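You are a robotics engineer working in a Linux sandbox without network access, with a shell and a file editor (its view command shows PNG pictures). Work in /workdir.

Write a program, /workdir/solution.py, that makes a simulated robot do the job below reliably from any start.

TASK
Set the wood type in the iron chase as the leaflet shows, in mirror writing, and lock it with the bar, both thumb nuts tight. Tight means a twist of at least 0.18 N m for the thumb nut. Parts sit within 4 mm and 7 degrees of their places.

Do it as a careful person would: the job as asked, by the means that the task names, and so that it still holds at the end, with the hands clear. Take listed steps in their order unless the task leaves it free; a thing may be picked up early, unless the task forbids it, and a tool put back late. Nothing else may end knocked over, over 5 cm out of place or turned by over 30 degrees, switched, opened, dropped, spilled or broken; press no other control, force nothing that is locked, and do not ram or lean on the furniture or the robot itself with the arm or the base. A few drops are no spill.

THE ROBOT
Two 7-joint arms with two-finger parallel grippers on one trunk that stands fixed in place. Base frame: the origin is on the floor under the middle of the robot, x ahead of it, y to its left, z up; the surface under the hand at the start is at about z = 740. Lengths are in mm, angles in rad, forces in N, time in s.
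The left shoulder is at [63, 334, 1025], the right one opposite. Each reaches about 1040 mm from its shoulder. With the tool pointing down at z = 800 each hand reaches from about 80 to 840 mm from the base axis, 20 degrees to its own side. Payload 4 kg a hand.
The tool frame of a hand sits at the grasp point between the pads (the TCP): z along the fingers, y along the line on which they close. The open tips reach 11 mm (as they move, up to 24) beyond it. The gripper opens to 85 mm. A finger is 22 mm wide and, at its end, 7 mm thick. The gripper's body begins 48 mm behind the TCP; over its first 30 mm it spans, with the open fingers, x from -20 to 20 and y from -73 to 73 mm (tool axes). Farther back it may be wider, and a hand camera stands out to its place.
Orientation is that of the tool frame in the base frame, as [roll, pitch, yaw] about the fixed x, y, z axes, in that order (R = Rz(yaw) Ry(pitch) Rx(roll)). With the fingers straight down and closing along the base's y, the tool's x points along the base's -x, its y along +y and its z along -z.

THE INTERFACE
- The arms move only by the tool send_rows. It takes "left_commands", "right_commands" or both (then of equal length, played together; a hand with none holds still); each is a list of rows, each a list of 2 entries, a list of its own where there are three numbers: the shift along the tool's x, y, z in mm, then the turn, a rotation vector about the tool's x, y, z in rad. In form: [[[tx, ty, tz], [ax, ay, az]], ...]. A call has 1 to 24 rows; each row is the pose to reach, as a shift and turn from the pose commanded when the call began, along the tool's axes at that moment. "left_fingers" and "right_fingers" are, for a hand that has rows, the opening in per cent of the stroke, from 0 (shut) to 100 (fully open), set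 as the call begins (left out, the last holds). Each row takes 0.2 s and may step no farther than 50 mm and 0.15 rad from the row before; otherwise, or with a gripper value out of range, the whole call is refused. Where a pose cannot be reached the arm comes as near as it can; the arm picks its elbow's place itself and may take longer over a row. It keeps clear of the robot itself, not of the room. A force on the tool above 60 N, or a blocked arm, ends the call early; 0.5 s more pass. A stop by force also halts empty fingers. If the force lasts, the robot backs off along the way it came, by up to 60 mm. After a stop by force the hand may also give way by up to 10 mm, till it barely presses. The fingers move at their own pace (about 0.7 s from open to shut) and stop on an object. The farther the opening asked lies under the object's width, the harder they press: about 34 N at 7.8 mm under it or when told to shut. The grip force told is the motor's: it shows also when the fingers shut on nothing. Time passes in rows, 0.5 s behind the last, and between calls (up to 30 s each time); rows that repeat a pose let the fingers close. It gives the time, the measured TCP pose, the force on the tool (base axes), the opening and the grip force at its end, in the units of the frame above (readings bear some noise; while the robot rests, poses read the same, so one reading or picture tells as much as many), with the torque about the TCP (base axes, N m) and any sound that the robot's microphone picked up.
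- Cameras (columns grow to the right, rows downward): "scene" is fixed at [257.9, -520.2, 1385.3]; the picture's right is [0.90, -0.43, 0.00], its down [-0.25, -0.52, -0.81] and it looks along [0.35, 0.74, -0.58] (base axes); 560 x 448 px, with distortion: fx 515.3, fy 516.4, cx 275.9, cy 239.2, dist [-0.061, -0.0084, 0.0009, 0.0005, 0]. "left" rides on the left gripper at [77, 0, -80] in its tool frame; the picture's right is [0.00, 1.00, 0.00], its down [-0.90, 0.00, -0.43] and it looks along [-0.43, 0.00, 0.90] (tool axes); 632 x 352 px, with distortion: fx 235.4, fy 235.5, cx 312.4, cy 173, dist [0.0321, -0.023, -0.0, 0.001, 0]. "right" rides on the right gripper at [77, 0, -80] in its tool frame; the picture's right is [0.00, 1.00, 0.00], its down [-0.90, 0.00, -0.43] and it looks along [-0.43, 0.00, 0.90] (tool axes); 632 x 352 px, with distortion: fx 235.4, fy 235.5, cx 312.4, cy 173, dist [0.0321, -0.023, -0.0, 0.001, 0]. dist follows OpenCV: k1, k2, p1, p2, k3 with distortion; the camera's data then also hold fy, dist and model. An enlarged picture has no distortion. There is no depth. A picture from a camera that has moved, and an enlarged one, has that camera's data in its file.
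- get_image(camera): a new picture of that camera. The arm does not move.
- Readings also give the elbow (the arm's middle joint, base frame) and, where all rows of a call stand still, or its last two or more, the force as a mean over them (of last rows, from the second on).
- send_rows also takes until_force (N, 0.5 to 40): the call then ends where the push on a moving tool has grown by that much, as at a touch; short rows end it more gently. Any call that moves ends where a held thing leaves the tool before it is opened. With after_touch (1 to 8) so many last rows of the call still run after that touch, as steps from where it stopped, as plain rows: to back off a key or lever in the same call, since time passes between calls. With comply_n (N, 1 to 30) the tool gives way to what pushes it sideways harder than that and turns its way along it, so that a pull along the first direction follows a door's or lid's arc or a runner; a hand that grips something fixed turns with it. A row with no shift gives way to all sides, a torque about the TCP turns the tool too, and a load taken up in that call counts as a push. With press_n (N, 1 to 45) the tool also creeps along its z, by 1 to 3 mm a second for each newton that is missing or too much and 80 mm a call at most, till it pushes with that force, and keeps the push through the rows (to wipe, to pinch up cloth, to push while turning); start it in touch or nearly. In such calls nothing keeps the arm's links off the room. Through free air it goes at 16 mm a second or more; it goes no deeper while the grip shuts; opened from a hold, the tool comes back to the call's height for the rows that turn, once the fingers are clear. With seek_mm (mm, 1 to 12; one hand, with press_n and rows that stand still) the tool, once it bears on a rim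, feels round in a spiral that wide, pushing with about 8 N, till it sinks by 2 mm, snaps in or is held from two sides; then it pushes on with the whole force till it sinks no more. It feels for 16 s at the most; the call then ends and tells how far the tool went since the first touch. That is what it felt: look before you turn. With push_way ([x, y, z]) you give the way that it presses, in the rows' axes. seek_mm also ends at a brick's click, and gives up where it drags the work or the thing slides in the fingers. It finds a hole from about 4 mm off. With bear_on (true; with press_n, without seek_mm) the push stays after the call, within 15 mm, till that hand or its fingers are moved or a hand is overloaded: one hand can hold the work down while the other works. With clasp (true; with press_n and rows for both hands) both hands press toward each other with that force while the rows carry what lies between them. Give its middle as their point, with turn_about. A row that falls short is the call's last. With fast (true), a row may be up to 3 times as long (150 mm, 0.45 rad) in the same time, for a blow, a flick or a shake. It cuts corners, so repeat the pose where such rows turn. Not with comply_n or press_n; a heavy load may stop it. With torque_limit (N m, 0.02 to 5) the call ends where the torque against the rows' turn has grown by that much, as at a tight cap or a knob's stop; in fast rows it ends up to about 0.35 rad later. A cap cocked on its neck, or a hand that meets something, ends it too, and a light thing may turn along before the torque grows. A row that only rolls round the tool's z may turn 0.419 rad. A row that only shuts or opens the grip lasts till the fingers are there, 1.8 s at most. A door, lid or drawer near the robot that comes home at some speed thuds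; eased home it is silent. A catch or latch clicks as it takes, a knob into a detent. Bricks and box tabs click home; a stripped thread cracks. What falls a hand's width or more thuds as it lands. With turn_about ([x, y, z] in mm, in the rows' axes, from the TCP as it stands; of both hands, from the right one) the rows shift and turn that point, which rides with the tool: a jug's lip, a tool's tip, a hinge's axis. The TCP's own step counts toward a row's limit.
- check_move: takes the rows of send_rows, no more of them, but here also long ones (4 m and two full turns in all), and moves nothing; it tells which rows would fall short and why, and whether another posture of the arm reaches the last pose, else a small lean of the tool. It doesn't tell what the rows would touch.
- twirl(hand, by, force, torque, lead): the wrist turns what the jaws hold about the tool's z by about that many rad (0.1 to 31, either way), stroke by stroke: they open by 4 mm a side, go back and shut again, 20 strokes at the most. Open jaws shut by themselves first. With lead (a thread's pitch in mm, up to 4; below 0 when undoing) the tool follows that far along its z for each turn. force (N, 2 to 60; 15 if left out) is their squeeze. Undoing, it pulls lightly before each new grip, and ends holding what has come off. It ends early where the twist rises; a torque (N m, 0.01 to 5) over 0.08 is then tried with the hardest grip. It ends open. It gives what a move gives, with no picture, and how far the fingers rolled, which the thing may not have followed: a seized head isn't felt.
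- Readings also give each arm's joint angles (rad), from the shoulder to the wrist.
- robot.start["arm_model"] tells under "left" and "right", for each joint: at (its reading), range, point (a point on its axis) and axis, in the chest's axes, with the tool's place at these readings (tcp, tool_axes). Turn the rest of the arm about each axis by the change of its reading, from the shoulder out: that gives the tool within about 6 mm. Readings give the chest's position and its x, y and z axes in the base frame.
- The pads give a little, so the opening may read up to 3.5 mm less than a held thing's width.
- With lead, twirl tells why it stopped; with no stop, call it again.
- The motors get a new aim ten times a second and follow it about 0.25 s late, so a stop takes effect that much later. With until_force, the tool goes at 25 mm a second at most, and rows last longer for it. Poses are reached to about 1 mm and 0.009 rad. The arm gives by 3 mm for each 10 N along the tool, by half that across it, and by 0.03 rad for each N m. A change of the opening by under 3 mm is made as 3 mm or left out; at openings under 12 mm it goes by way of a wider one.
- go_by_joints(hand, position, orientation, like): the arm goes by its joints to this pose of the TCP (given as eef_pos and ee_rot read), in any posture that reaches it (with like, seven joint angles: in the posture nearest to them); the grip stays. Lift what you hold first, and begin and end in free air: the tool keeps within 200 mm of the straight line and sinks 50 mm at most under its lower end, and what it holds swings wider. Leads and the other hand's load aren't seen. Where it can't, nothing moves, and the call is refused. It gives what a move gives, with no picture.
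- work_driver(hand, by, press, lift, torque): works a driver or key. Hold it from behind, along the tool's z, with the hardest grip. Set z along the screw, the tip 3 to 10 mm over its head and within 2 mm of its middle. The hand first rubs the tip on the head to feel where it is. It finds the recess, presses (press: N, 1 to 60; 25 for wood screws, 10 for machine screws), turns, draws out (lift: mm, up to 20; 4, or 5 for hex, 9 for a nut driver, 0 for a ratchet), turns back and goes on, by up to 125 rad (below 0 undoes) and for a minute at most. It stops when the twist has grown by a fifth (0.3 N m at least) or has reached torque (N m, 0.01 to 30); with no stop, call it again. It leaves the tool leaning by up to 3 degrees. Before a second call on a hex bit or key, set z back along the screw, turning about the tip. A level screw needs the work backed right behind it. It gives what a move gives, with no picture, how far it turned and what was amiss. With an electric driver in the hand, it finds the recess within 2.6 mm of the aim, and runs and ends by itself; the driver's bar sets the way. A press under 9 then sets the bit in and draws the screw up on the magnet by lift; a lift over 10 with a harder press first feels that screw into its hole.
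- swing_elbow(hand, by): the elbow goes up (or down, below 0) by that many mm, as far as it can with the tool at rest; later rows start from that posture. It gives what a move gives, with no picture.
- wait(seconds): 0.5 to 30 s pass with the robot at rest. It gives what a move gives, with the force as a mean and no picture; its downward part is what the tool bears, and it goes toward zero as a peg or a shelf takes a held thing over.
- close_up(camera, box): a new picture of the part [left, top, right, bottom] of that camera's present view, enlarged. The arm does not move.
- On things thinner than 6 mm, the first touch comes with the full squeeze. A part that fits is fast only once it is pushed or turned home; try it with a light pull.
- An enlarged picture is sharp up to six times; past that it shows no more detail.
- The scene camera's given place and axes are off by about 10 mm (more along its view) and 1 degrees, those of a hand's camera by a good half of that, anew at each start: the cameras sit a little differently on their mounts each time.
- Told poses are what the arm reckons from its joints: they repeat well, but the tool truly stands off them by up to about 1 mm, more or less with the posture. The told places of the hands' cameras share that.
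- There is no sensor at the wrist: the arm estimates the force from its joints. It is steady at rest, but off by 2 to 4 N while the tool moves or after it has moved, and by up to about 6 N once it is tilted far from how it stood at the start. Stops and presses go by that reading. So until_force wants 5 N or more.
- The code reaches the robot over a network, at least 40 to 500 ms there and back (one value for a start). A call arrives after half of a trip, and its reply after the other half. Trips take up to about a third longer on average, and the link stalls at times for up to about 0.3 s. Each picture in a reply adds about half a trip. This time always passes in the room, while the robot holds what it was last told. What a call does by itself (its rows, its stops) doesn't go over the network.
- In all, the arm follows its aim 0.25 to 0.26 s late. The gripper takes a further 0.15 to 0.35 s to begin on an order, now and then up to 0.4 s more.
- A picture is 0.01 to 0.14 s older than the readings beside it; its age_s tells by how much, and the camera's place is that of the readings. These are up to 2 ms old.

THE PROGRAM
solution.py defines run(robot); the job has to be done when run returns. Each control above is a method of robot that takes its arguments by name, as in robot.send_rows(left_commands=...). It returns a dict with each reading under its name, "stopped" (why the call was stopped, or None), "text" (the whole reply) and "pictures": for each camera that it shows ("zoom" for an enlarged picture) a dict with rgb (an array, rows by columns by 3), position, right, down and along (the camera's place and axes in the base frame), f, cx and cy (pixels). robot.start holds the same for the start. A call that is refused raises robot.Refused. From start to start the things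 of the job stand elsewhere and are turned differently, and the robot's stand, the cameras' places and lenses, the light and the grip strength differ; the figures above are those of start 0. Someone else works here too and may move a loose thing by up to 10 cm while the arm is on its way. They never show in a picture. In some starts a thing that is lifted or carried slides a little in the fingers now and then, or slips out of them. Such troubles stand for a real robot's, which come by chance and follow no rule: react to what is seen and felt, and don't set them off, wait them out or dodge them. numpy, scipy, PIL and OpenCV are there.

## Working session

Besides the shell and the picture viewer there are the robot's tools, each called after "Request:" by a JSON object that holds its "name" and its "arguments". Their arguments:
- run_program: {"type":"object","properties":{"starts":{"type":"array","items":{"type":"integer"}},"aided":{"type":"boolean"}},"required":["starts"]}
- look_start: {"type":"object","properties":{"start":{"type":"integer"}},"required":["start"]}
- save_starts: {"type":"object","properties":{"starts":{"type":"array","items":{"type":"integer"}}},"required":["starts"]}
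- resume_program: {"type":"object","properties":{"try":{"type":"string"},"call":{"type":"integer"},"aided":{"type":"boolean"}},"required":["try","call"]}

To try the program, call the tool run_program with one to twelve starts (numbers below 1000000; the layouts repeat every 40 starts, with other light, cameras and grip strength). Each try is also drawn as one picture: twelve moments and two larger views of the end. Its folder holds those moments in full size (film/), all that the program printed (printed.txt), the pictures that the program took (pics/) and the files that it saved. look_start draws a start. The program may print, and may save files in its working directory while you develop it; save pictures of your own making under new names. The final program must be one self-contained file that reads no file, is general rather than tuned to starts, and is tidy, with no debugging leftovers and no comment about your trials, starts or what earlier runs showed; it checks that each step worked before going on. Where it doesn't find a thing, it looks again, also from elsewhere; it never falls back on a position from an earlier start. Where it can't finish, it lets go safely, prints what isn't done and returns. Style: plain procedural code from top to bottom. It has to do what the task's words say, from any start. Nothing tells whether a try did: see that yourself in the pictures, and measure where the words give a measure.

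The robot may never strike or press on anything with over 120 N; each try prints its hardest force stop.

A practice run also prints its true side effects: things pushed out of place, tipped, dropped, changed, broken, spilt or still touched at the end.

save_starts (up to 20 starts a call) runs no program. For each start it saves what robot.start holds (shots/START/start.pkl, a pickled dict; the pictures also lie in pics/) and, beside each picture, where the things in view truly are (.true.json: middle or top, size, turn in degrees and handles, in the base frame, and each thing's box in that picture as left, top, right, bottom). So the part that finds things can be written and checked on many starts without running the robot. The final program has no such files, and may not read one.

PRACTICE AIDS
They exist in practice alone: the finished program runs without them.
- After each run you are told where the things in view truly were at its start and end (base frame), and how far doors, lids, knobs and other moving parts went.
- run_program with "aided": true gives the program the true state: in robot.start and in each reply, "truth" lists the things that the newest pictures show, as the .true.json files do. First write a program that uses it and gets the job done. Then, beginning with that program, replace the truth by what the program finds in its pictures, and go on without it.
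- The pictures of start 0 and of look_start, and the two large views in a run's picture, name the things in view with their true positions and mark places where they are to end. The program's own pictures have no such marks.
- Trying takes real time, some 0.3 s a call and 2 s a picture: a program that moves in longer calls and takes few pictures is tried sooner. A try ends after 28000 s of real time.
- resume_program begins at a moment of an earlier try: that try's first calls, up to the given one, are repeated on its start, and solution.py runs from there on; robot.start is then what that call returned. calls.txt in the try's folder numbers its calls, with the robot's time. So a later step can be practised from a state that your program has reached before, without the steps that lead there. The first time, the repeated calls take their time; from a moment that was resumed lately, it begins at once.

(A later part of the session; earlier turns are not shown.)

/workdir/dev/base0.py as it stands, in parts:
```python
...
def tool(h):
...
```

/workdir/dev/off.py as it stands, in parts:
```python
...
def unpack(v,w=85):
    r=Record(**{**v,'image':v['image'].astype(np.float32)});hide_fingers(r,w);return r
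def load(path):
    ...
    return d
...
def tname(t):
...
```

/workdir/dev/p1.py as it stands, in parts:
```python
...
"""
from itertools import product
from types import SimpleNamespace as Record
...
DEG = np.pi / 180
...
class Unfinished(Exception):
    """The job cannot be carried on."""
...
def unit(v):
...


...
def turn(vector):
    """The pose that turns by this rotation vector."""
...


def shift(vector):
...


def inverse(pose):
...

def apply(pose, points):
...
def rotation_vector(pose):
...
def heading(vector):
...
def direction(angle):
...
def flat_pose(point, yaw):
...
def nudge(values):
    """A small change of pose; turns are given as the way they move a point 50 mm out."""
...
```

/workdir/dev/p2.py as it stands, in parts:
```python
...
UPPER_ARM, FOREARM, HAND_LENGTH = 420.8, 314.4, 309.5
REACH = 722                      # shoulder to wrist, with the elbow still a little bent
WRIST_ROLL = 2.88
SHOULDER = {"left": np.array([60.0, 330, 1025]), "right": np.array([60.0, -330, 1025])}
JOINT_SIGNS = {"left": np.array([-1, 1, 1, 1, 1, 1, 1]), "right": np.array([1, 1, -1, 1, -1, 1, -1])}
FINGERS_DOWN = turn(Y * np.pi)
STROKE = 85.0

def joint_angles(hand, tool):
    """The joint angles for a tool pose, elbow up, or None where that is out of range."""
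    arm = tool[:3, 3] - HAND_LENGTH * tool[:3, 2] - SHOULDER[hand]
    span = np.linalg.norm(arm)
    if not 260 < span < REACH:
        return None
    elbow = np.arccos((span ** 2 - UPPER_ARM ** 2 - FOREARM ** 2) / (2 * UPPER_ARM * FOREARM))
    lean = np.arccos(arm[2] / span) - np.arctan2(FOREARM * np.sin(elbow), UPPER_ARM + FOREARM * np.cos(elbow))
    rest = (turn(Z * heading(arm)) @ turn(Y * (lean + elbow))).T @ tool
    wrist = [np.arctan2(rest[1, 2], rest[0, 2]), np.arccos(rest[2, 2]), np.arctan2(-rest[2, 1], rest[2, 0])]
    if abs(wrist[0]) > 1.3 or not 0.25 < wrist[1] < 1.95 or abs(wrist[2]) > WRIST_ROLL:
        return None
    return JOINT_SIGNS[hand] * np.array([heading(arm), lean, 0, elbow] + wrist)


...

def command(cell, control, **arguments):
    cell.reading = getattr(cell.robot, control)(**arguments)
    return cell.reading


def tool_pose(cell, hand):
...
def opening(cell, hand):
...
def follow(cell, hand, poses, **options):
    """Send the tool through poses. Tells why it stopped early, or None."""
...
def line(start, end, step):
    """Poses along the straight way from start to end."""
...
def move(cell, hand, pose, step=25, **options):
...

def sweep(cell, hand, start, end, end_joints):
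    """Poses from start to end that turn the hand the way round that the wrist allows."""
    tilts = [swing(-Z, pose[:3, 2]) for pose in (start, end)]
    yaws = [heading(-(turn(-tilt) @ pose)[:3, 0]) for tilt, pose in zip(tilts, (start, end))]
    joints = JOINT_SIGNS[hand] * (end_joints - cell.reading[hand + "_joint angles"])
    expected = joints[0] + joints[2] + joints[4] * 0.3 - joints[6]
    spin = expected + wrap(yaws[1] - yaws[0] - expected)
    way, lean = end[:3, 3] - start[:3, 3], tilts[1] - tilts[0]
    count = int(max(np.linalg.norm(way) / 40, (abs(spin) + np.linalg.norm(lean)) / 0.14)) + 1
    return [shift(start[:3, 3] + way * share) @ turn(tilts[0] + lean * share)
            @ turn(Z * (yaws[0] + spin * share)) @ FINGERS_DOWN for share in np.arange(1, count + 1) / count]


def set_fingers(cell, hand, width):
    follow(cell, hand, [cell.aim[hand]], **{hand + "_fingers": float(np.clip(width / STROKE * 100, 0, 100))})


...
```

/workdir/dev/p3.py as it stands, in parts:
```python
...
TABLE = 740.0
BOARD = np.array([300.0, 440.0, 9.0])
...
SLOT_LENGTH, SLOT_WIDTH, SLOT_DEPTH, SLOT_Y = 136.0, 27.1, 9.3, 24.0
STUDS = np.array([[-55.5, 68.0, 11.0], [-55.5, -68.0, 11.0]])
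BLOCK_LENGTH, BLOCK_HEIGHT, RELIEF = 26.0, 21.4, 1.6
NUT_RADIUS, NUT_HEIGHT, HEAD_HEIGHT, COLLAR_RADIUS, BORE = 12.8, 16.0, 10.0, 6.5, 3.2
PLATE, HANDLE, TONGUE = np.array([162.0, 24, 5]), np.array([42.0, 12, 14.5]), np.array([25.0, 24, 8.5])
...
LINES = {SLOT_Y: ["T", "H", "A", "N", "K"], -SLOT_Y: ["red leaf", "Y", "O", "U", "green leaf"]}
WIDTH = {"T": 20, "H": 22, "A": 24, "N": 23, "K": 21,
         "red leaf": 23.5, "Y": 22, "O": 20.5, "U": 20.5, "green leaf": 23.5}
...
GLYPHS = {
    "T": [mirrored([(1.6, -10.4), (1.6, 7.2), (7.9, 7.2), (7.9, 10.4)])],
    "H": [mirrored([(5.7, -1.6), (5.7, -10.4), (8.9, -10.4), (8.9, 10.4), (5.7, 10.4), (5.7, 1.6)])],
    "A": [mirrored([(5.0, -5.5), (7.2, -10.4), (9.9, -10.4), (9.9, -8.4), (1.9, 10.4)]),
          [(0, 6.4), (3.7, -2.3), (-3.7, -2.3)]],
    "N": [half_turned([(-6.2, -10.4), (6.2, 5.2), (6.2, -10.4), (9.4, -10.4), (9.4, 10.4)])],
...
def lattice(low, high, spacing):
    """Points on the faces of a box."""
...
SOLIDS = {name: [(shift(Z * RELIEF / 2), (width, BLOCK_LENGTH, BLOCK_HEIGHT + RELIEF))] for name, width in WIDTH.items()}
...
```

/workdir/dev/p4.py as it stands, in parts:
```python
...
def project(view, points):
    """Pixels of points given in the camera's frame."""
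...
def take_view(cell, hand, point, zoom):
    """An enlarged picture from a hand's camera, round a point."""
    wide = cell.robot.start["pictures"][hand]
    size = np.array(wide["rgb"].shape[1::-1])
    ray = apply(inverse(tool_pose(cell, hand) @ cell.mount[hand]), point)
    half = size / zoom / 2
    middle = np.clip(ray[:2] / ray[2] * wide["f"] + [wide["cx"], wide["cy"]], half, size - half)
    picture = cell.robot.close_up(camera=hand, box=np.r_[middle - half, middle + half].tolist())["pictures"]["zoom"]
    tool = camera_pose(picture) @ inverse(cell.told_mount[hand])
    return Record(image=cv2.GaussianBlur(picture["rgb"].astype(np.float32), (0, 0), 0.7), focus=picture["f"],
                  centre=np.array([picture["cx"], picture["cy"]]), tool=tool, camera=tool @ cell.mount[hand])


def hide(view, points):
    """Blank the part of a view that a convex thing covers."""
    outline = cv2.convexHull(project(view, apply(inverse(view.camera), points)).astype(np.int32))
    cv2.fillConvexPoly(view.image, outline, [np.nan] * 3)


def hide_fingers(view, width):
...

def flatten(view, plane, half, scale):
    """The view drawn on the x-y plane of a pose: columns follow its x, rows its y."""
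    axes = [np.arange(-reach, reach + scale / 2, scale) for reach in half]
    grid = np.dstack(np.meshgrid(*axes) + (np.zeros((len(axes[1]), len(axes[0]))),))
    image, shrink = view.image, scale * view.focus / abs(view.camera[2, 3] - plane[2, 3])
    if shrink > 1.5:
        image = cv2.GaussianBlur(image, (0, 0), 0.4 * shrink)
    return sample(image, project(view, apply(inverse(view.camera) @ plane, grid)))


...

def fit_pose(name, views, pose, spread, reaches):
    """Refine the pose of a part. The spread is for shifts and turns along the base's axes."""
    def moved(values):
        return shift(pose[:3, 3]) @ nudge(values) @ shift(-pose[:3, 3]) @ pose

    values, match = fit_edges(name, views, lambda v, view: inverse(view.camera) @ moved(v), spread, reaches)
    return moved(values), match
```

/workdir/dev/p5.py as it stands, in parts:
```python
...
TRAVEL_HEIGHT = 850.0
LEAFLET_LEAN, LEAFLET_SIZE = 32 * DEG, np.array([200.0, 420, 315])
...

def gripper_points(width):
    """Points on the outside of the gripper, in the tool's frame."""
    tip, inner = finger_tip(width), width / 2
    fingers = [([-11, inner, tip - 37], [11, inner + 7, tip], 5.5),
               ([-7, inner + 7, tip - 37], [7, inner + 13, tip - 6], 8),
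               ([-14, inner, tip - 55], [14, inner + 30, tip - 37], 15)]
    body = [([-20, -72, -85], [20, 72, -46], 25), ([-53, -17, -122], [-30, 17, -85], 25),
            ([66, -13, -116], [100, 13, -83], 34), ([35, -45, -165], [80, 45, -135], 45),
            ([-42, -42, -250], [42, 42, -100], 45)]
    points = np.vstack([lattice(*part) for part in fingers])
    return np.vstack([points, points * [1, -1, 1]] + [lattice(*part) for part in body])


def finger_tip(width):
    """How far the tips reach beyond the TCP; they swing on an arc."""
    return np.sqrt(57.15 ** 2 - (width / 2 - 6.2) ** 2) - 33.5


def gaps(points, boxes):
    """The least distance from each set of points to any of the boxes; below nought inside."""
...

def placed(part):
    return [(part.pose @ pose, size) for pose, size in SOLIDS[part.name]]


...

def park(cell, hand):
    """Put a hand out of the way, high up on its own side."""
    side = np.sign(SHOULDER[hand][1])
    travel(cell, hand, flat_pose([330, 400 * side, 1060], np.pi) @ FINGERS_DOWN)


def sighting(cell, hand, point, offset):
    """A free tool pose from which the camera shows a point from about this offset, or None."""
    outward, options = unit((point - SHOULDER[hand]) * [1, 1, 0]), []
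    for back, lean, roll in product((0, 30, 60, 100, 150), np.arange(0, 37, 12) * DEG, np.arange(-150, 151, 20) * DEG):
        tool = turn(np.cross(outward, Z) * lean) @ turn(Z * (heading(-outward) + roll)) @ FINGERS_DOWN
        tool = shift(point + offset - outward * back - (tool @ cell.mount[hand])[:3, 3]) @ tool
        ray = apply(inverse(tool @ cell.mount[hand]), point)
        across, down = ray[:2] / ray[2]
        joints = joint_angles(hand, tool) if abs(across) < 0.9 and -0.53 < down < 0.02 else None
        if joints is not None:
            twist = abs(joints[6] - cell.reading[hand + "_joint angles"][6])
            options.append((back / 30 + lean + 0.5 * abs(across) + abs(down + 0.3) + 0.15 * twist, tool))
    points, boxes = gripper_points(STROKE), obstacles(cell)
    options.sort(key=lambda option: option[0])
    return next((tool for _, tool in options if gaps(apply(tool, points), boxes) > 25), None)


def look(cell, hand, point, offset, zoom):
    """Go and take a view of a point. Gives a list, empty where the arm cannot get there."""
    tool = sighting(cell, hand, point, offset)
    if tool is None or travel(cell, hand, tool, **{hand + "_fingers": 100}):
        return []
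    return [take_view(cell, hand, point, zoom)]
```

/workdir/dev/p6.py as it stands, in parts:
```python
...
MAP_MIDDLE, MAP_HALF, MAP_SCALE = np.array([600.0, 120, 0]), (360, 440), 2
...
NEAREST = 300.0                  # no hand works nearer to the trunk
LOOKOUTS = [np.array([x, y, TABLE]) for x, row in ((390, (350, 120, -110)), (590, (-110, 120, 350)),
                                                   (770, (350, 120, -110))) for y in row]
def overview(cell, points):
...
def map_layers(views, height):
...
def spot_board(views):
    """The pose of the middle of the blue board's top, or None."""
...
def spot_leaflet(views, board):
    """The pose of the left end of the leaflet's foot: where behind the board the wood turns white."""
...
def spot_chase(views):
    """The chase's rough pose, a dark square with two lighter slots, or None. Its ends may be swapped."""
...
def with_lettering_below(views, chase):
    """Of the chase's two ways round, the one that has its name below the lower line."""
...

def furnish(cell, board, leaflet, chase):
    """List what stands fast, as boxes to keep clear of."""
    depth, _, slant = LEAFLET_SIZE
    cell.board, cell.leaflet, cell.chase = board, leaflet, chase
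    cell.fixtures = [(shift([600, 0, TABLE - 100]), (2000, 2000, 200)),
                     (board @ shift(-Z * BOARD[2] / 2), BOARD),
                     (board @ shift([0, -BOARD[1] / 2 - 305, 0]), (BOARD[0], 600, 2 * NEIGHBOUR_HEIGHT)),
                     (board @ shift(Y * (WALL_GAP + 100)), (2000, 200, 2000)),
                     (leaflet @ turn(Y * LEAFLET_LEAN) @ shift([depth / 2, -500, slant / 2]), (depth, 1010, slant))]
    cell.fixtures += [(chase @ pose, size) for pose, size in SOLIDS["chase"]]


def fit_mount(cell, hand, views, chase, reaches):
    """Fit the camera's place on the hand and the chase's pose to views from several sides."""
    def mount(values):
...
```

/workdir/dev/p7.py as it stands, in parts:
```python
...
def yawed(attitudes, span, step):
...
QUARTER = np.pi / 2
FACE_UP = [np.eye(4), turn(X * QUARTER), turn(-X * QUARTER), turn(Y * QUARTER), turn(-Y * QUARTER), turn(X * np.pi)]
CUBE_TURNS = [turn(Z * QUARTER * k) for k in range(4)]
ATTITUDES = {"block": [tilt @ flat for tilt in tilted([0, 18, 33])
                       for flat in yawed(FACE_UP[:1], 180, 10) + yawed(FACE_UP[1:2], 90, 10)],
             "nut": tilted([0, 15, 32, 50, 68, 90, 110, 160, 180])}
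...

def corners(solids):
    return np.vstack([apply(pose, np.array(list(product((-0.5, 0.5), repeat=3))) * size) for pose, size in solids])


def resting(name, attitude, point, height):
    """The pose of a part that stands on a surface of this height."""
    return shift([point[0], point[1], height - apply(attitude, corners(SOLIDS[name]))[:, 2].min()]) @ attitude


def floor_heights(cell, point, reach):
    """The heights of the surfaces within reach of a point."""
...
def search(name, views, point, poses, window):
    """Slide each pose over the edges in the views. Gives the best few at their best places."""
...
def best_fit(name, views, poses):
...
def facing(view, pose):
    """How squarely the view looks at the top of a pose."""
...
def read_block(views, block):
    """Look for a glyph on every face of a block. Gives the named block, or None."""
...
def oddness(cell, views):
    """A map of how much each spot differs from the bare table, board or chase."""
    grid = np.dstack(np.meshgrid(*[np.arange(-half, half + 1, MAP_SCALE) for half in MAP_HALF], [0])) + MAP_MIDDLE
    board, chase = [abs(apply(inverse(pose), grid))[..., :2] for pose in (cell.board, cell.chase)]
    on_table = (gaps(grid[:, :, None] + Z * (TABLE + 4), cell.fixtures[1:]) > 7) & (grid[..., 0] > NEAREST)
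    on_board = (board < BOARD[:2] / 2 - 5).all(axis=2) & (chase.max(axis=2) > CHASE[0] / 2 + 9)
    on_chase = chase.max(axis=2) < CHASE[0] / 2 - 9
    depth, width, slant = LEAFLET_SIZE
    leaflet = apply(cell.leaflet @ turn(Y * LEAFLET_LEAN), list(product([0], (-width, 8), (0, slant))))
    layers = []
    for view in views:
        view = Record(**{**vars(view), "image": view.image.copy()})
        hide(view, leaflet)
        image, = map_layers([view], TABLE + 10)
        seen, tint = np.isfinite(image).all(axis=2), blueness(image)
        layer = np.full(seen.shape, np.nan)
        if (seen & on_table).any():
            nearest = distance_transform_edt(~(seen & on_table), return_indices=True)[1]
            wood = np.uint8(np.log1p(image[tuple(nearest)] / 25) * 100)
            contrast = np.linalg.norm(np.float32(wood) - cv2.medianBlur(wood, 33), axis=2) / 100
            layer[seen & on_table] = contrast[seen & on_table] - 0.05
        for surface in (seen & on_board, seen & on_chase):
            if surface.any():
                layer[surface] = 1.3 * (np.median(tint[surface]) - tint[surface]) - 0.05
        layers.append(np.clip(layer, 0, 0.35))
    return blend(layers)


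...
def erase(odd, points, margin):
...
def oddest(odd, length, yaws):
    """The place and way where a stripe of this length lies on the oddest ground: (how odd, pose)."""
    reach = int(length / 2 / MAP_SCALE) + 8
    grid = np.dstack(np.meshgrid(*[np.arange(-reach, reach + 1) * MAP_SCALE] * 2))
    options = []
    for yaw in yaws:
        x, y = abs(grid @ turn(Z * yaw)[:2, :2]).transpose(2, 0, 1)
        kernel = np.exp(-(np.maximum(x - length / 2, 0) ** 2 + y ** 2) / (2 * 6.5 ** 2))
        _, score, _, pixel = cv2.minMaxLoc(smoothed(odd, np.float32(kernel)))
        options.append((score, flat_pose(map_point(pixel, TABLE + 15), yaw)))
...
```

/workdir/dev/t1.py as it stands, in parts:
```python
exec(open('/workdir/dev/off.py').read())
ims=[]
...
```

View /workdir/pics/m.png

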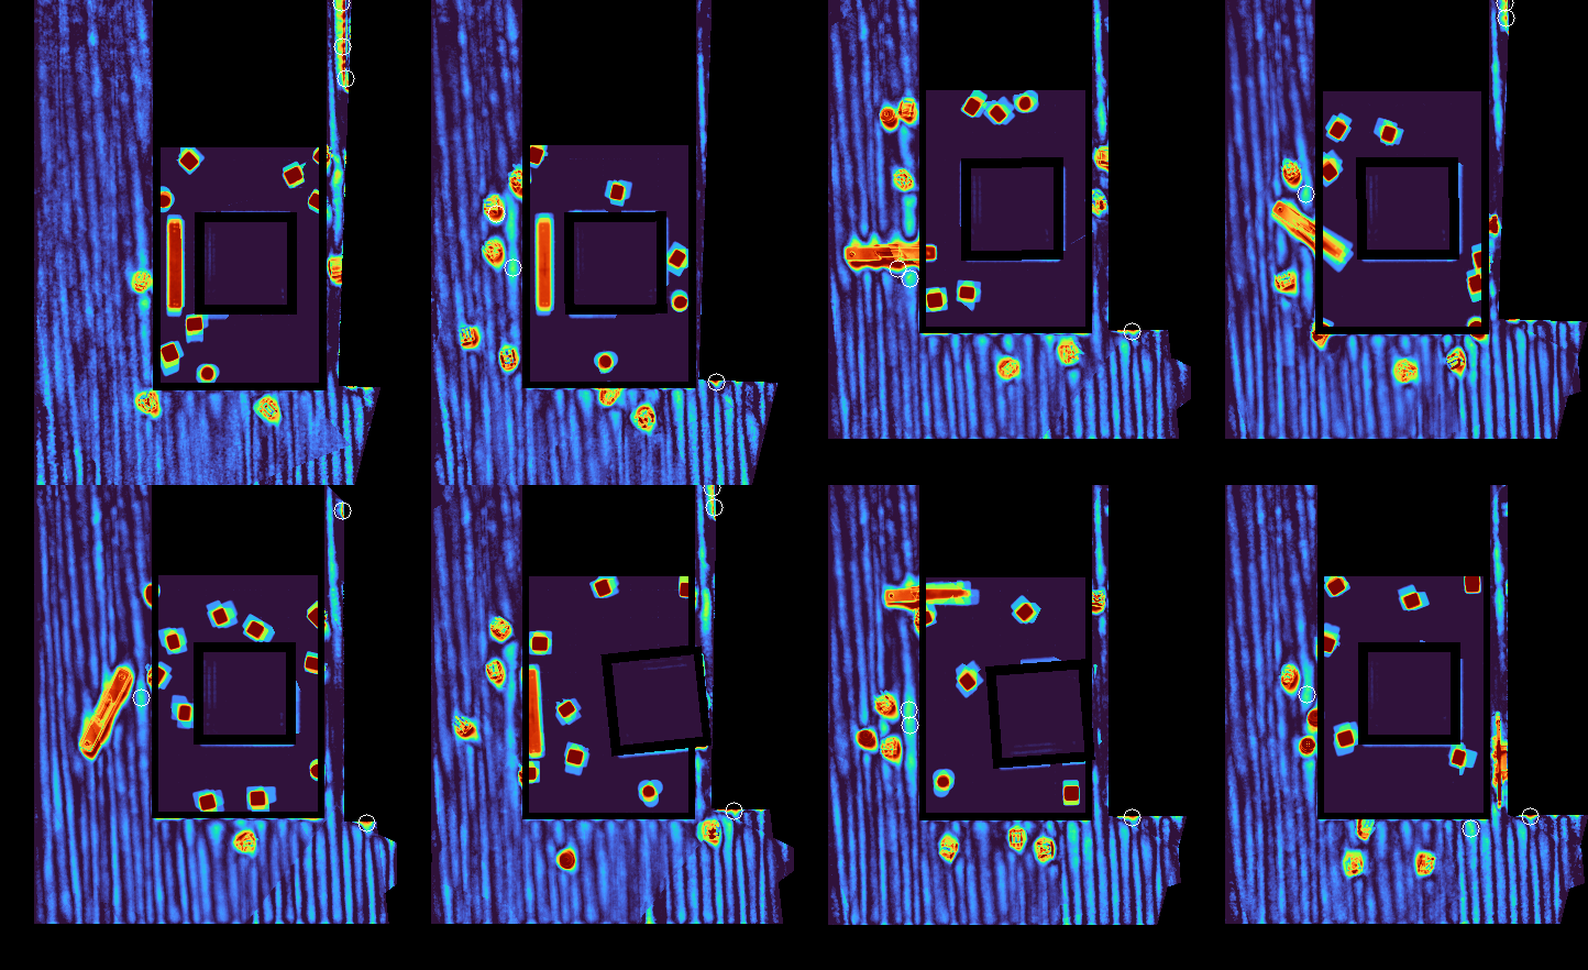

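```bash
cd /workdir; python3 - <<'E'
p=open('dev/p2.py').read()
a=p.index("def joint_angles");b=p.index("def command")
p=p[:a]+'''def wrist_offset(hand, tool):
    return tool[:3, 3] - HAND_LENGTH * tool[:3, 2] - SHOULDER[hand]


def joint_angles(hand, tool):
    """The joint angles for a tool pose, with the elbow up."""
    arm = wrist_offset(hand, tool)
    span = np.linalg.norm(arm)
    elbow = np.arccos(np.clip((span ** 2 - UPPER_ARM ** 2 - FOREARM ** 2) / (2 * UPPER_ARM * FOREARM), -1, 0.99))
    lean = np.arccos(arm[2] / span) - np.arctan2(FOREARM * np.sin(elbow), UPPER_ARM + FOREARM * np.cos(elbow))
    rest = (turn(Z * heading(arm)) @ turn(Y * (lean + elbow))).T @ tool
    wrist = [np.arctan2(rest[1, 2], rest[0, 2]), np.arccos(rest[2, 2]), np.arctan2(-rest[2, 1], rest[2, 0])]
    return JOINT_SIGNS[hand] * np.array([heading(arm), lean, 0, elbow] + wrist)


def strain(hand, tool):
    """How near a pose is to the arm's limits: 0 is at ease, infinite out of reach."""
    span = np.linalg.norm(wrist_offset(hand, tool))
    if not 270 < span < REACH:
        return np.inf
    sideways, bend, roll = abs(joint_angles(hand, tool)[4:])
    if sideways > 1.3 or not 0.25 < bend < 1.95 or roll > WRIST_ROLL:
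        return np.inf
    return max(0, 1 - (REACH - span) / 25) + max(0, 1 - (WRIST_ROLL - roll) / 0.4)


'''+p[b:]
p=p.replace("def sweep(cell, hand, start, end, end_joints):","def sweep(cell, hand, start, end):").replace("(end_joints - cell.reading","(joint_angles(hand, end) - cell.reading")
a=p.index("def set_fingers")
p=p[:a]+'''def fingers(hand, width):
    """The option of a move that sets the fingers to a width."""
    return {hand + "_fingers": float(np.clip(width / STROKE * 100, 0, 100))}


def set_fingers(cell, hand, width):
    follow(cell, hand, [cell.aim[hand]], **fingers(hand, width))


def lag(cell, hand):
    """How far the tool is from its aim; a turn counts as at 100 mm out."""
    error = inverse(cell.aim[hand]) @ tool_pose(cell, hand)
    return max(np.linalg.norm(error[:3, 3]), 100 * np.linalg.norm(rotation_vector(error)))


def reset_posture(cell, hand):
    """Put the elbow back up and the tool on its aim."""
    pose = cell.aim[hand]
    try:
        command(cell, "go_by_joints", hand=hand, position=pose[:3, 3].tolist(), like=joint_angles(hand, pose).tolist(),
                orientation=Rotation.from_matrix(pose[:3, :3]).as_euler("xyz").tolist())
    except cell.robot.Refused:
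        pass
    if lag(cell, hand) > 3:
        cell.aim[hand] = tool_pose(cell, hand)
'''
open('dev/p2.py','w').write(p)

p=open('dev/p4.py').read()
p=p.replace('''    return Record(image=cv2.GaussianBlur(picture["rgb"].astype(np.float32), (0, 0), 0.7), focus=picture["f"],
                  centre=np.array([picture["cx"], picture["cy"]]), tool=tool, camera=tool @ cell.mount[hand])
''','''    view = Record(image=cv2.GaussianBlur(picture["rgb"].astype(np.float32), (0, 0), 0.7), focus=picture["f"],
                  centre=np.array([picture["cx"], picture["cy"]]), tool=tool, camera=tool @ cell.mount[hand])
    return without(view, finger_shapes(tool, opening(cell, hand)))
''')
a=p.index("def hide(");b=p.index("def flatten")
p=p[:a]+'''def without(view, shapes):
    """The view with convex things blanked out, each given by its corners."""
    image = view.image.copy()
    for points in shapes:
        points = apply(inverse(view.camera), points)
        if points[:, 2].min() > 10:
            cv2.fillConvexPoly(image, cv2.convexHull(project(view, points).astype(np.int32)), [np.nan] * 3)
    return Record(**{**vars(view), "image": image})


def finger_shapes(tool, width):
    points = gripper_points(width)
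    return [apply(tool, points[(points[:, 2] > -35) & (side * points[:, 1] > 0)]) for side in (1, -1)]


'''+p[b:]
p=p.replace('''def fit_pose(name, views, pose, spread, reaches):
    """Refine the pose of a part. The spread is for shifts and turns along the base's axes."""
    def moved(values):
        return shift(pose[:3, 3]) @ nudge(values) @ shift(-pose[:3, 3]) @ pose
''','''def fit_pose(name, views, pose, spread, reaches, axes=np.eye(4)):
    """Refine the pose of a part. The spread is for shifts and turns along the axes of a given pose."""
    pivot = shift(pose[:3, 3] - axes[:3, 3]) @ axes
    own = inverse(pivot) @ pose

    def moved(values):
        return pivot @ nudge(values) @ own
''')
open('dev/p4.py','w').write(p)

p=open('dev/p7.py').read()
p=p.replace('''        view = Record(**{**vars(view), "image": view.image.copy()})
        hide(view, leaflet)
        image, = map_layers([view], TABLE + 10)
''','''        image, = map_layers([without(view, [leaflet])], TABLE + 10)
''').replace("cell.fixtures[1:]) > 7) & (grid[..., 0] > NEAREST)","cell.fixtures[1:]) > 5.5) & (grid[..., 0] > NEAREST)\n    on_table &= apply(inverse(cell.board), grid)[..., 1] > -BOARD[1] / 2 - np.where(board[..., 0] < BOARD[0] / 2, 0, 110)")
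p=p.replace("(2 * 6.5 ** 2)","(2 * 7.5 ** 2)").replace("int(length / 2 / MAP_SCALE) + 8","int(length / 2 / MAP_SCALE) + 9")
a=p.index("def corners");b=p.index("def resting")
cor=p[a:b];p=p[:a]+p[b:]
p+='''

def identify(cell, views, point):
    """The block or nut that close views show near a point, or None."""
    bare = [without(view, shapes(cell.parts)) for view in views]
    heights = floor_heights(cell, point, 30)
    block, nut = [best_fit(name, views, search(name, bare, point, [resting(name, attitude, point, height)
                  for attitude in ATTITUDES[name] for height in heights], 22)) for name in ("block", "nut")]
    named = read_block(views, block)
    part = named if named and named.match > nut.match else max(block, nut, key=lambda fit: fit.match)
    return part if part.match > 0.43 else None


def name_block(cell, views, block):
    """Look at the sides of a block that shows no glyph. If none is seen, its z is set to the likeliest face."""
    sides = [block.pose @ face for face in FACE_UP if abs((block.pose @ face)[2, 2]) < 0.7]
    for side in sides:
        views = views + look(cell, "left", side[:3, 3], unit(side[:3, 2] * [1, 1, 0]) * 160 + Z * 160, 3.6)
        named = read_block(views, block)
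        if named:
            return named
    hidden = min(sides, key=lambda side: max(facing(view, side) for view in views))
    if max(facing(view, hidden) for view in views) > 0.5:
        hidden = min((block.pose @ face for face in FACE_UP), key=lambda face: face[2, 2])
    long_axis = block.pose[:3, 1]
    block.pose = max((hidden @ quarter for quarter in CUBE_TURNS), key=lambda pose: pose[:3, 1] @ long_axis)
    return block


def close_views(cell, point, zoom):
    toward = heading(SHOULDER["left"] - point)
    offsets = [direction(toward - 70 * DEG) * 120 + Z * 175, Z * 200, direction(toward + 70 * DEG) * 120 + Z * 175]
    return [view for offset in offsets for view in look(cell, "left", point, offset, zoom)]


def note(cell, part):
    """Add a part to those known, in place of an older sighting. Tells whether it is news."""
    if part is None or any(np.linalg.norm(known.pose[:3, 3] - part.pose[:3, 3]) < 9 and known.name == part.name
                           for known in cell.parts):
        return False
    if part.name not in ("nut", "block"):
        cell.parts = [known for known in cell.parts if known.name != part.name]
    part.in_place = False
    cell.parts.append(part)
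    return True


def inspect(cell, point):
    """Look closely for a block or nut near a point and note it."""
    point = np.r_[point[:2], floor_heights(cell, point, 15)[-1] + 10]
    views = close_views(cell, point, 3)
    part = identify(cell, views, point) if len(views) > 1 else None
    return note(cell, name_block(cell, views, part) if part and part.name == "block" else part)


def inspect_bar(cell, pose):
    """Look closely for the bar near a pose and note it."""
    point, along = np.r_[pose[:2, 3], TABLE + 18], heading(pose[:3, 0])
    views = close_views(cell, point, 1.7)
    poses = [resting("bar", turn(Z * (along + yaw * DEG)) @ turn(Y * pitch * DEG) @ face, point, height)
             for yaw, pitch, face, height in product(range(-9, 10, 3), (-9, 0, 9), FACE_UP[:3],
                                                     floor_heights(cell, point, 80))]
    bar = best_fit("bar", views, search("bar", views, point, poses, 25)) if len(views) > 1 else None
    return note(cell, bar if bar and bar.match > 0.33 else None)


def count(cell, names):
    return sum(part.name in names for part in cell.parts)


def survey(cell, views):
    """Inspect what stands out in the overview and is not yet known, until all parts are."""
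    odd = oddness(cell, views)
    for _ in range(4):
        for shape in shapes(cell.parts):
            erase(odd, shape, 9)
        score, stripe = oddest(odd, 150, np.arange(0, 180, 3) * DEG)
        if count(cell, ["bar"]) or score < 0.12 or inspect_bar(cell, stripe):
            break
        erase(odd, corners([(stripe, PLATE)]), 5)
    odd = oddness(cell, views)
    for _ in range(30):
        for shape in shapes(cell.parts):
            erase(odd, shape, 9)
        score, spot = oddest(odd, 0, [0])
        if score < 0.11 or (count(cell, ["block", *GLYPHS]) >= len(GLYPHS) and count(cell, ["nut"]) >= len(STUDS)):
            return
        if not inspect(cell, spot[:3, 3]):
            erase(odd, corners([(spot, (12, 12, 12))]), 9)
'''
open('dev/p7.py','w').write(p)

p=open('dev/p5.py').read()
a=p.index("def gripper_points");b=p.index("def finger_tip")
p=p[:a]+'''def gripper_points(width, play=0):
    """Points on the outside of the gripper, in the tool's frame; each finger may open by play."""
    tip, inner = finger_tip(width), width / 2 + play
    finger = [([-11, width / 2, tip - 37], [11, inner + 7, tip], 5.5),
              ([-7, inner + 7, tip - 37], [7, inner + 13, tip - 6], 8),
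              ([-14, inner, tip - 55], [14, inner + 30, tip - 37], 15)]
    body = [([-20, -72, -85], [20, 72, -46], 25), ([-53, -17, -122], [-30, 17, -85], 25),
            ([66, -13, -116], [100, 13, -83], 34), ([35, -45, -165], [80, 45, -135], 45),
            ([-42, -42, -250], [42, 42, -100], 45)]
    points = np.vstack([lattice(*piece) for piece in finger])
    return np.vstack([points, points * [1, -1, 1]] + [lattice(*piece) for piece in body])


'''+p[b:]
a=p.index("def placed");b=p.index("def park")
p=p[:a]+cor+'''def solids(name, pose):
    return [(pose @ middle, size) for middle, size in SOLIDS[name]]


def shapes(parts):
    return [corners(solids(part.name, part.pose)) for part in parts]


def obstacles(cell, but=None):
    return cell.fixtures + [solid for part in cell.parts if part is not but for solid in solids(part.name, part.pose)]


def travel(cell, hand, pose, load=np.zeros((0, 3)), **options):
    """Bring the tool and the points of its load to a pose, above all else. Tells why it stopped early, or None."""
    start, points = cell.aim[hand], np.vstack([gripper_points(STROKE / 2, STROKE / 4), load])
    for height in TRAVEL_HEIGHT + np.array([0, 30, 60, 100]):
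        first, last = [shift(Z * max(0, height - end[2, 3])) @ end for end in (start, pose)]
        way = sweep(cell, hand, first, last)
        if gaps(np.array([apply(tool, points) for tool in way]), obstacles(cell)).min() > 12:
            break
    stopped = follow(cell, hand, (line(start, first, 25) if first[2, 3] > start[2, 3] else []) + way, **options)
    if stopped:
        return stopped
    if abs(cell.reading[hand + "_joint angles"][2]) > 0.35 or lag(cell, hand) > 3:
        reset_posture(cell, hand)
    return move(cell, hand, pose, 15) if np.linalg.norm(cell.aim[hand] - pose) > 0.01 else None


'''+p[b:]
p=p.replace('''    travel(cell, hand, flat_pose([330, 400 * side, 1060], np.pi) @ FINGERS_DOWN)
''','''    travel(cell, hand, flat_pose([330, 360 * side, 1060], np.pi) @ FINGERS_DOWN)


def use_hand(cell, hand):
    if cell.hand != hand:
        park(cell, cell.hand)
        cell.hand = hand
''')
p=p.replace('''        joints = joint_angles(hand, tool) if abs(across) < 0.9 and -0.53 < down < 0.02 else None
        if joints is not None:
            twist = abs(joints[6] - cell.reading[hand + "_joint angles"][6])
''','''        if abs(across) < 0.9 and -0.5 < down < 0.02 and strain(hand, tool) < np.inf:
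            twist = abs(joint_angles(hand, tool)[6] - cell.reading[hand + "_joint angles"][6])
''').replace('''    if tool is None or travel(cell, hand, tool, **{hand + "_fingers": 100}):
        return []
    return [take_view(cell, hand, point, zoom)]''','''    if tool is None:
        return []
    use_hand(cell, hand)
    return [] if travel(cell, hand, tool, **fingers(hand, STROKE)) else [take_view(cell, hand, point, zoom)]''')
open('dev/p5.py','w').write(p)

p=open('dev/p6.py').read()
p=p.replace('cell.fixtures += [(chase @ pose, size) for pose, size in SOLIDS["chase"]]','cell.fixtures += solids("chase", chase)')
p=p.replace('''def furnish(cell, board, leaflet, chase):
    """List what stands fast, as boxes to keep clear of."""
    depth, _, slant = LEAFLET_SIZE
    cell.board, cell.leaflet, cell.chase = board, leaflet, chase
''','''def furnish(cell, board, leaflet, chase):
    """List what stands fast, as boxes to keep clear of. Parts that are set go with the chase."""
    depth, _, slant = LEAFLET_SIZE
    for part in cell.parts:
        if part.in_place:
            part.pose = chase @ inverse(cell.chase) @ part.pose
    cell.board, cell.leaflet, cell.chase = board, leaflet, chase
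''')
p+='''

def calibrate(cell, hand):
    """Look at the chase from all round and learn where the hand's camera sits. Gives the chase's pose, or None."""
    chase, views, match = cell.chase, [], 0
    outward = heading(chase[:3, 3] - SHOULDER[hand])
    for offset in [Z * 260] + [direction(outward + angle * DEG) * 110 + Z * 220 for angle in (-65, -135, 180, 135, 65)]:
        views += look(cell, hand, chase[:3, 3], offset, 1.4)
        chase, match = fit_mount(cell, hand, views, chase, [16, 10, 6, 3, 1.5, 1])
    return with_lettering_below(views, chase) if match > 0.35 and len(views) > 3 else None


def learn_bench(cell):
    """Find the board, the leaflet and the chase, and calibrate the left camera. Gives the overview."""
    for offset in ([0, 0, 0], [-40, 50, 20], [30, -50, 40]):
        views = overview(cell, [point + offset for point in LOOKOUTS])
        board, chase = (spot_board(views), spot_chase(views)) if views else (None, None)
        if board is None or chase is None:
            continue
        furnish(cell, board, spot_leaflet(views, board) @ shift(-X * 15), chase)
        chase = calibrate(cell, "left")
        for view in views:
            view.camera = view.tool @ cell.mount["left"]
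        board = spot_board(views)
        if board is not None and chase is not None:
            furnish(cell, board, spot_leaflet(views, board), chase)
            return [without(view, finger_shapes(view.tool, STROKE)) for view in views]
    raise Unfinished("the chase on its board was not found")
'''
open('dev/p6.py','w').write(p)
p=open('dev/off.py').read()
p=p.replace("hide_fingers(r,w);return r","return without(r,finger_shapes(r.tool,w))")
open('dev/off.py','w').write(p)
E
cat > dev/p8.py <<'E'


# ---------------------------------------------------------------- choosing how to hold and where to put down

PLAY = 4.0                       # between an open finger and the part
LEAST_GAP = 1.5
STEEPEST = 55 * DEG


def grasps_round(axis, width, middles, depths, offsets, cost):
    """Grasps that close along an axis, from all round it: (tool in the part's frame, width, cost).

    The middle of the tips lies at a depth beyond one of the middles, and at an offset across the pads.
    """
    square = np.eye(4)
    square[:3, :3] = np.c_[np.roll(axis, -1), axis, np.roll(axis, 1)]
    return [(shift(middle) @ square @ turn(Y * angle) @ shift([offset, 0, depth - finger_tip(width)]) @ side,
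             width, cost + 0.12 * (max(depths) - depth) + 0.04 * abs(offset))
            for middle, angle, depth, offset, side in product(middles, np.arange(0, 360, 10) * DEG, depths, offsets,
                                                              CUBE_TURNS[::2])]


@lru_cache(maxsize=None)
def grasps(name):
    """All ways to hold a part, without those in which a finger would meet the part itself."""
    if name == "nut":
        ways = grasps_round(Y, 2 * NUT_RADIUS, [Z * 3], (1, 3, 5), (0,), 0)
    elif name == "bar":
        ways = (grasps_round(Y, HANDLE[1], [Z * 10], (0, 2, 4), (0,), 0)
                + grasps_round(X, HANDLE[0], [Z * 12, Z * 15], (-2, 0, 2, 4), (0,), 1)
                + grasps_round(Z, PLATE[2], [X * 53, -X * 53], (0, 3), (0,), 2))
    else:
        ways = [way for axis, width in zip((X, Y, Z), SOLIDS[name][0][1])
                for way in grasps_round(axis, width, [np.zeros(3)], (-6, -3.5, -1.5, 1.5), (-7, -3.5, 0, 3.5, 7), 0)]
    tools, widths, costs = map(np.array, zip(*ways))
    free = hand_gaps(tools, widths + 2 * PLAY, 0, SOLIDS[name]) > LEAST_GAP
    return Record(tools=tools[free], widths=widths[free], costs=costs[free])


def hand_gaps(tools, widths, play, boxes):
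    """How much room the gripper has at each of these poses."""
    room = np.zeros(len(tools))
    for width in set(widths):
        these = tools[widths == width]
        points = gripper_points(width, play) @ these[:, :3, :3].transpose(0, 2, 1) + these[:, None, :3, 3]
        room[widths == width] = gaps(points, boxes)
    return room


def about(pose, angle):
    """The turn about the upright line through a pose, clockwise from above."""
    return shift(pose[:3, 3]) @ turn(-Z * angle) @ shift(-pose[:3, 3])


def grasp_costs(cell, part, pose, stroke=0.0):
    """What it costs each hand to hold a part in this pose by each grasp, and to turn it by a stroke."""
    ways = grasps(part.name)
    boxes = [box for box in obstacles(cell, part) if gaps(pose[None, :3, 3], [box]) < 99]
    tools = pose @ ways.tools
    tilts = np.arccos(np.clip(-tools[:, 2, 2], -1, 1))
    usable = np.flatnonzero(tilts < STEEPEST)
    room = hand_gaps(tools[usable], ways.widths[usable], PLAY, boxes + cell.fixtures[2:5])
    costs = np.full((len(cell.hands), len(tools)), np.inf)
    for index, gap in zip(usable[room > LEAST_GAP], room[room > LEAST_GAP]):
        base = ways.costs[index] + (tilts[index] / (30 * DEG)) ** 2 + 0.3 * max(0, 4.5 - gap) + 0.05 * max(0, 10 - gap)
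        costs[:, index] = [base + max(strain(hand, about(pose, angle) @ tools[index]) for angle in {0, stroke / 2, stroke})
                           + (hand != "left") for hand in cell.hands]
    return costs


def alike(name, pose):
    """The poses in which a part looks the same."""
    return [pose @ spin for spin in yawed([np.eye(4)], 360, {"nut": 15, "bar": 180, "H": 180, "N": 180, "O": 180}.get(name, 360))]


def free_spots(cell, part):
    """Level, uncluttered places in front of the robot, the best first."""
    radius, boxes, spots = np.linalg.norm(corners(SOLIDS[part.name]), axis=1).max(), obstacles(cell, part)[2:], []
    for x, y in product(range(380, 601, 15), range(-120, 361, 15)):
        heights = floor_heights(cell, np.array([x, y, 0]), min(radius + 12, 50))
        point = np.array([x, y, heights[0]])
        room = min(gaps(point[None] + Z * 8, boxes), radius + 55) - radius
        if len(heights) == 1 and heights[0] < TABLE + BOARD[2] + 1 and room > 0:
            spots.append((room - 0.05 * np.hypot(x - 480, y - 70), point))
    chosen = []
    for _, point in sorted(spots, key=lambda spot: -spot[0]):
        if all(np.linalg.norm(point - other) > 70 for other in chosen):
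            chosen.append(point)
    return chosen[:3]


def rests(name, spot):
    """The poses in which a part can be put down on a spot."""
    faces = {"nut": [FACE_UP[0], FACE_UP[3]], "bar": FACE_UP[:3]}.get(name, FACE_UP[:5])
    return [resting(name, attitude, spot, spot[2]) for attitude in yawed(faces, 360, 45)]


def plan(cell, part, goal):
    """The first of the cheapest chain of moves that brings a part to its goal, or None.

    With no goal the part is to end upright on a free spot. A move has one hand and one grasp.
    """
    sources = alike(part.name, part.pose)
    goals = [] if goal is None else alike(part.name, goal)
    leaving = [grasp_costs(cell, part, pose) for pose in sources]
    arriving = [grasp_costs(cell, part, pose, STROKE_TURN * (part.name == "nut")) for pose in goals]
    direct = cheapest(part, sources, leaving, goals, arriving, True)
    if direct and direct.cost < 7:
        return direct
    for spot in free_spots(cell, part):
        stops = rests(part.name, spot)
        holding = np.array([grasp_costs(cell, part, pose) for pose in stops])
        if goal is None:
            onward = np.array([0 if pose[2, 2] > 0.9 else np.inf for pose in stops])
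        else:
            onward = (holding + np.min(arriving, axis=0)).min(axis=(1, 2)) + 3
        for _ in range(2):
            onward = np.minimum(onward, (holding + (holding + onward[:, None, None]).min(axis=0)).min(axis=(1, 2)) + 3)
        staged = cheapest(part, sources, leaving, stops, holding + onward[:, None, None], False)
        if staged:
            return direct if direct and direct.cost < staged.cost else staged
    return direct


def cheapest(part, sources, leaving, targets, arriving, final):
    """The cheapest single move from one of the sources to one of the targets, or None."""
    if not len(targets):
        return None
    total = np.min(leaving, axis=0) + np.min(arriving, axis=0)
    hand, index = np.unravel_index(total.argmin(), total.shape)
    if total[hand, index] == np.inf:
        return None
    source, target = [poses[np.argmin([costs[hand, index] for costs in table])]
                      for poses, table in ((sources, leaving), (targets, arriving))]
    ways = grasps(part.name)
    return Record(name=part.name, hand=list(SHOULDER)[hand], grasp=ways.tools[index], width=ways.widths[index],
                  source=source, target=target, final=final, cost=total[hand, index])


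STROKE_TURN = 70 * DEG


def block_goal(cell, name):
    """Where a block belongs: in its line, with no gap from the closed end on."""
    y, names = next((y, names) for y, names in LINES.items() if name in names)
    x = SLOT_LENGTH / 2 - sum(WIDTH[other] for other in names[:names.index(name)]) - WIDTH[name] / 2
    return cell.chase @ shift([x, y, BLOCK_HEIGHT / 2 - SLOT_DEPTH])


def bar_goal(cell):
    return cell.chase @ flat_pose([STUDS[0, 0], 0, PLATE[2] / 2], QUARTER)


def nut_goal(cell, stud):
    """Where a nut sits on the tip of its stud, before it is turned."""
    return cell.chase @ shift(stud + Z * NUT_HEIGHT / 2)
E
sed -i 's/^from itertools/from functools import lru_cache\nfrom itertools/' dev/p1.py
cat > dev/t4.py <<'E'
exec(open('/workdir/dev/off.py').read())
import json
def truth(s):
    out={}
    for f in glob.glob(f'/workdir/shots/{s}/pics/*.true.json'):
        t=json.load(open(f));t=t['things'] if isinstance(t,dict) else t
        for x in t: out[x['name']+str(x['centre'])]=x
    return list(out.values())
rng=np.random.default_rng(0)
for s in eval(sys.argv[1]):
    T=truth(s);t0=time.time()
    ch=[t for t in T if 'chase' in t['name']][0]
    B=shift({1:[675,160,749],14:[625,160,749],26:[675,60,749],0:[623,72,749]}.get(s,[625,60,749]))
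    c=Record(parts=[],hands=['left','right'])
    furnish(c,B,B@shift([150+(25 if s in(0,14) else 35 if s in (1,21) else 42),210,-9]),flat_pose(np.r_[ch['centre'][:2],767],ch['yaw']*DEG))
    for t in T:
        if not any(k in t['name'] for k in('block','thumb nut','locking')):continue
        n=tname(t);yaw=(t['yaw']+90*(n=='bar'))*DEG;p=np.array(t['centre']);A=turn(Z*yaw)
        loc=p-B[:3,3];k=np.argmax(abs(loc[:2])-BOARD[:2]/2);out=np.eye(3)[k]*np.sign(loc[k])
        if t['tilt']>80:A=A@(FACE_UP[1+rng.integers(2)] if n=='bar' or p[2]>752.5 else FACE_UP[3+rng.integers(2)])
        elif n=='bar':A=A@turn(Y*t['tilt']*DEG*np.sign(A[:3,0]@out));p=p-A[:3,2]*3
        else:A=turn(np.cross(Z,out)*t['tilt']*DEG)@A;p=p-A[:3,2]*0.8*(n!='nut')
        c.parts.append(Record(name=n,pose=shift(p)@A,in_place=False))
    line_=[]
    jobs=[(n,block_goal(c,n)) for l in LINES.values() for n in l]+[('bar',bar_goal(c))]+[('nut',nut_goal(c,st)) for st in STUDS]
    for n,g in jobs:
        part=[p for p in c.parts if p.name==n and not p.in_place][0];txt=n[:2]+':'
        for k in range(5):
            m=plan(c,part,g)
            if m is None:txt+='NONE';part.pose=g;break
            ti=[round(np.arccos(min(1,-(q@m.grasp)[2,2]))/DEG) for q in(m.source,m.target)]
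            txt+=('R' if m.hand=='right' else '')+(f'{ti[0]}/{ti[1]}' if max(ti)>2 else '')+('(%.0f)'%m.cost if m.cost>5 else '')+('' if m.final else '>')
            part.pose=m.target
            if m.final:break
        part.in_place=True;line_.append(txt)
    print(s,' '.join(l for l in line_ if not l.endswith(':')),round(time.time()-t0),flush=True)
E
export OMP_NUM_THREADS=1 OPENBLAS_NUM_THREADS=1; timeout 550 python3 dev/t4.py "range(0,30,2)" > /tmp/a.txt 2>&1 & timeout 550 python3 dev/t4.py "range(1,30,2)" > /tmp/b.txt 2>&1; wait; cat /tmp/a.txt /tmp/b.txt | sort -n
```

```text
0 ba:10/10 nu:10/10 nu:10/10 20
1 H:30/30(6) Y:20/20(16)>50/40(11)> O:R20/20(7) gr:20/20(6)> ba:10/10 nu:10/10 84
2 Y:R10/10(8)> O:R10/10(5) gr:20/20 ba:10/10 nu:10/10 nu:10/10 27
3 A:18/0 N:10/10 re:10/10 Y:20/20(7)> gr:20/20 ba:10/10 28
4 K:R10/10(9)>10/10 Y:R10/10(5) U:10/10 ba:15/10 nu:10/10 nu:10/10 27
5 H:10/10 re:10/10 O:10/10 U:50/40(11)> gr:30/30(8)> ba:10/10 44
6 H:10/10 N:R10/10(8)> U:25/0 ba:NONE nu:11/0 29
7 Y:21/40(9)> gr:10/10 ba:10/10 35
8 N:R10/10 re:21/0 Y:40/50(12)> O:R10/10 U:20/20 gr:20/20(16)>50/40(11)> ba:15/10 nu:10/10 42
9 A:6/30(7)> N:20/20 K:10/10 re:10/10 Y:10/10 O:10/10 gr:50/40(11)> ba:14/10 45
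10 N:10/10 re:9/20 O:20/20(7)>10/10 U:(6)>10/10 gr:10/10 ba:10/10 nu:20/20 45
11 T:10/10 N:20/20 re:10/10(6)>10/10 Y:10/10 ba:10/10 28
12 T:10/10(13)>40/50(9) H:R N:10/10 ba:10/10 nu:10/10 40
13 H:20/20 N:R20/20(6) K:10/10 O:10/10 ba:10/10 nu:10/10 15
14 N:22/0 K:10/10 U:31/0 gr:> ba:10/10 31
15 H:R20/20(6) O:10/10 U:10/10 gr:10/10 ba:10/10 nu:20/20 14
16 A:40/50(11)> K:10/10 Y:20/20 O:20/20 ba:10/10 30
17 H:20/20(14)>40/50(8) N:(12)>40/50(8) gr:26/40(8)> ba:10/10 nu:10/10 93
18 H:10/10 N:20/20 O:10/10(15)>50/40(11)> ba:10/10 nu:20/20 nu:10/10 47
19 H:10/10 N:20/20(14)>40/50(8) gr:20/20 ba:10/10 42
20 T:10/10(5)> N:20/20 O:19/0 U:10/10(13)>40/50(9) ba:10/10 64
21 K:10/10 gr:10/10 ba:14/10 nu:NONE 14
22 H:20/20 O:10/10 ba:10/10 13
23 O:R20/20(7) U:NONE ba:10/10 56
24 N:20/20 K:10/10 Y:R10/10 O:10/10 ba:13/10 nu:10/10 13
25 H:R A:R20/20(5) N:10/10 Y:40/50(11)> ba:10/10 26
26 T:10/10 H:10/10 N:30/30(5) Y:10/10 O:40/40(7) gr:10/10 ba:10/10 nu:10/10 nu:35/30 29
28 N:10/10 gr:20/20 ba:10/10 14
```

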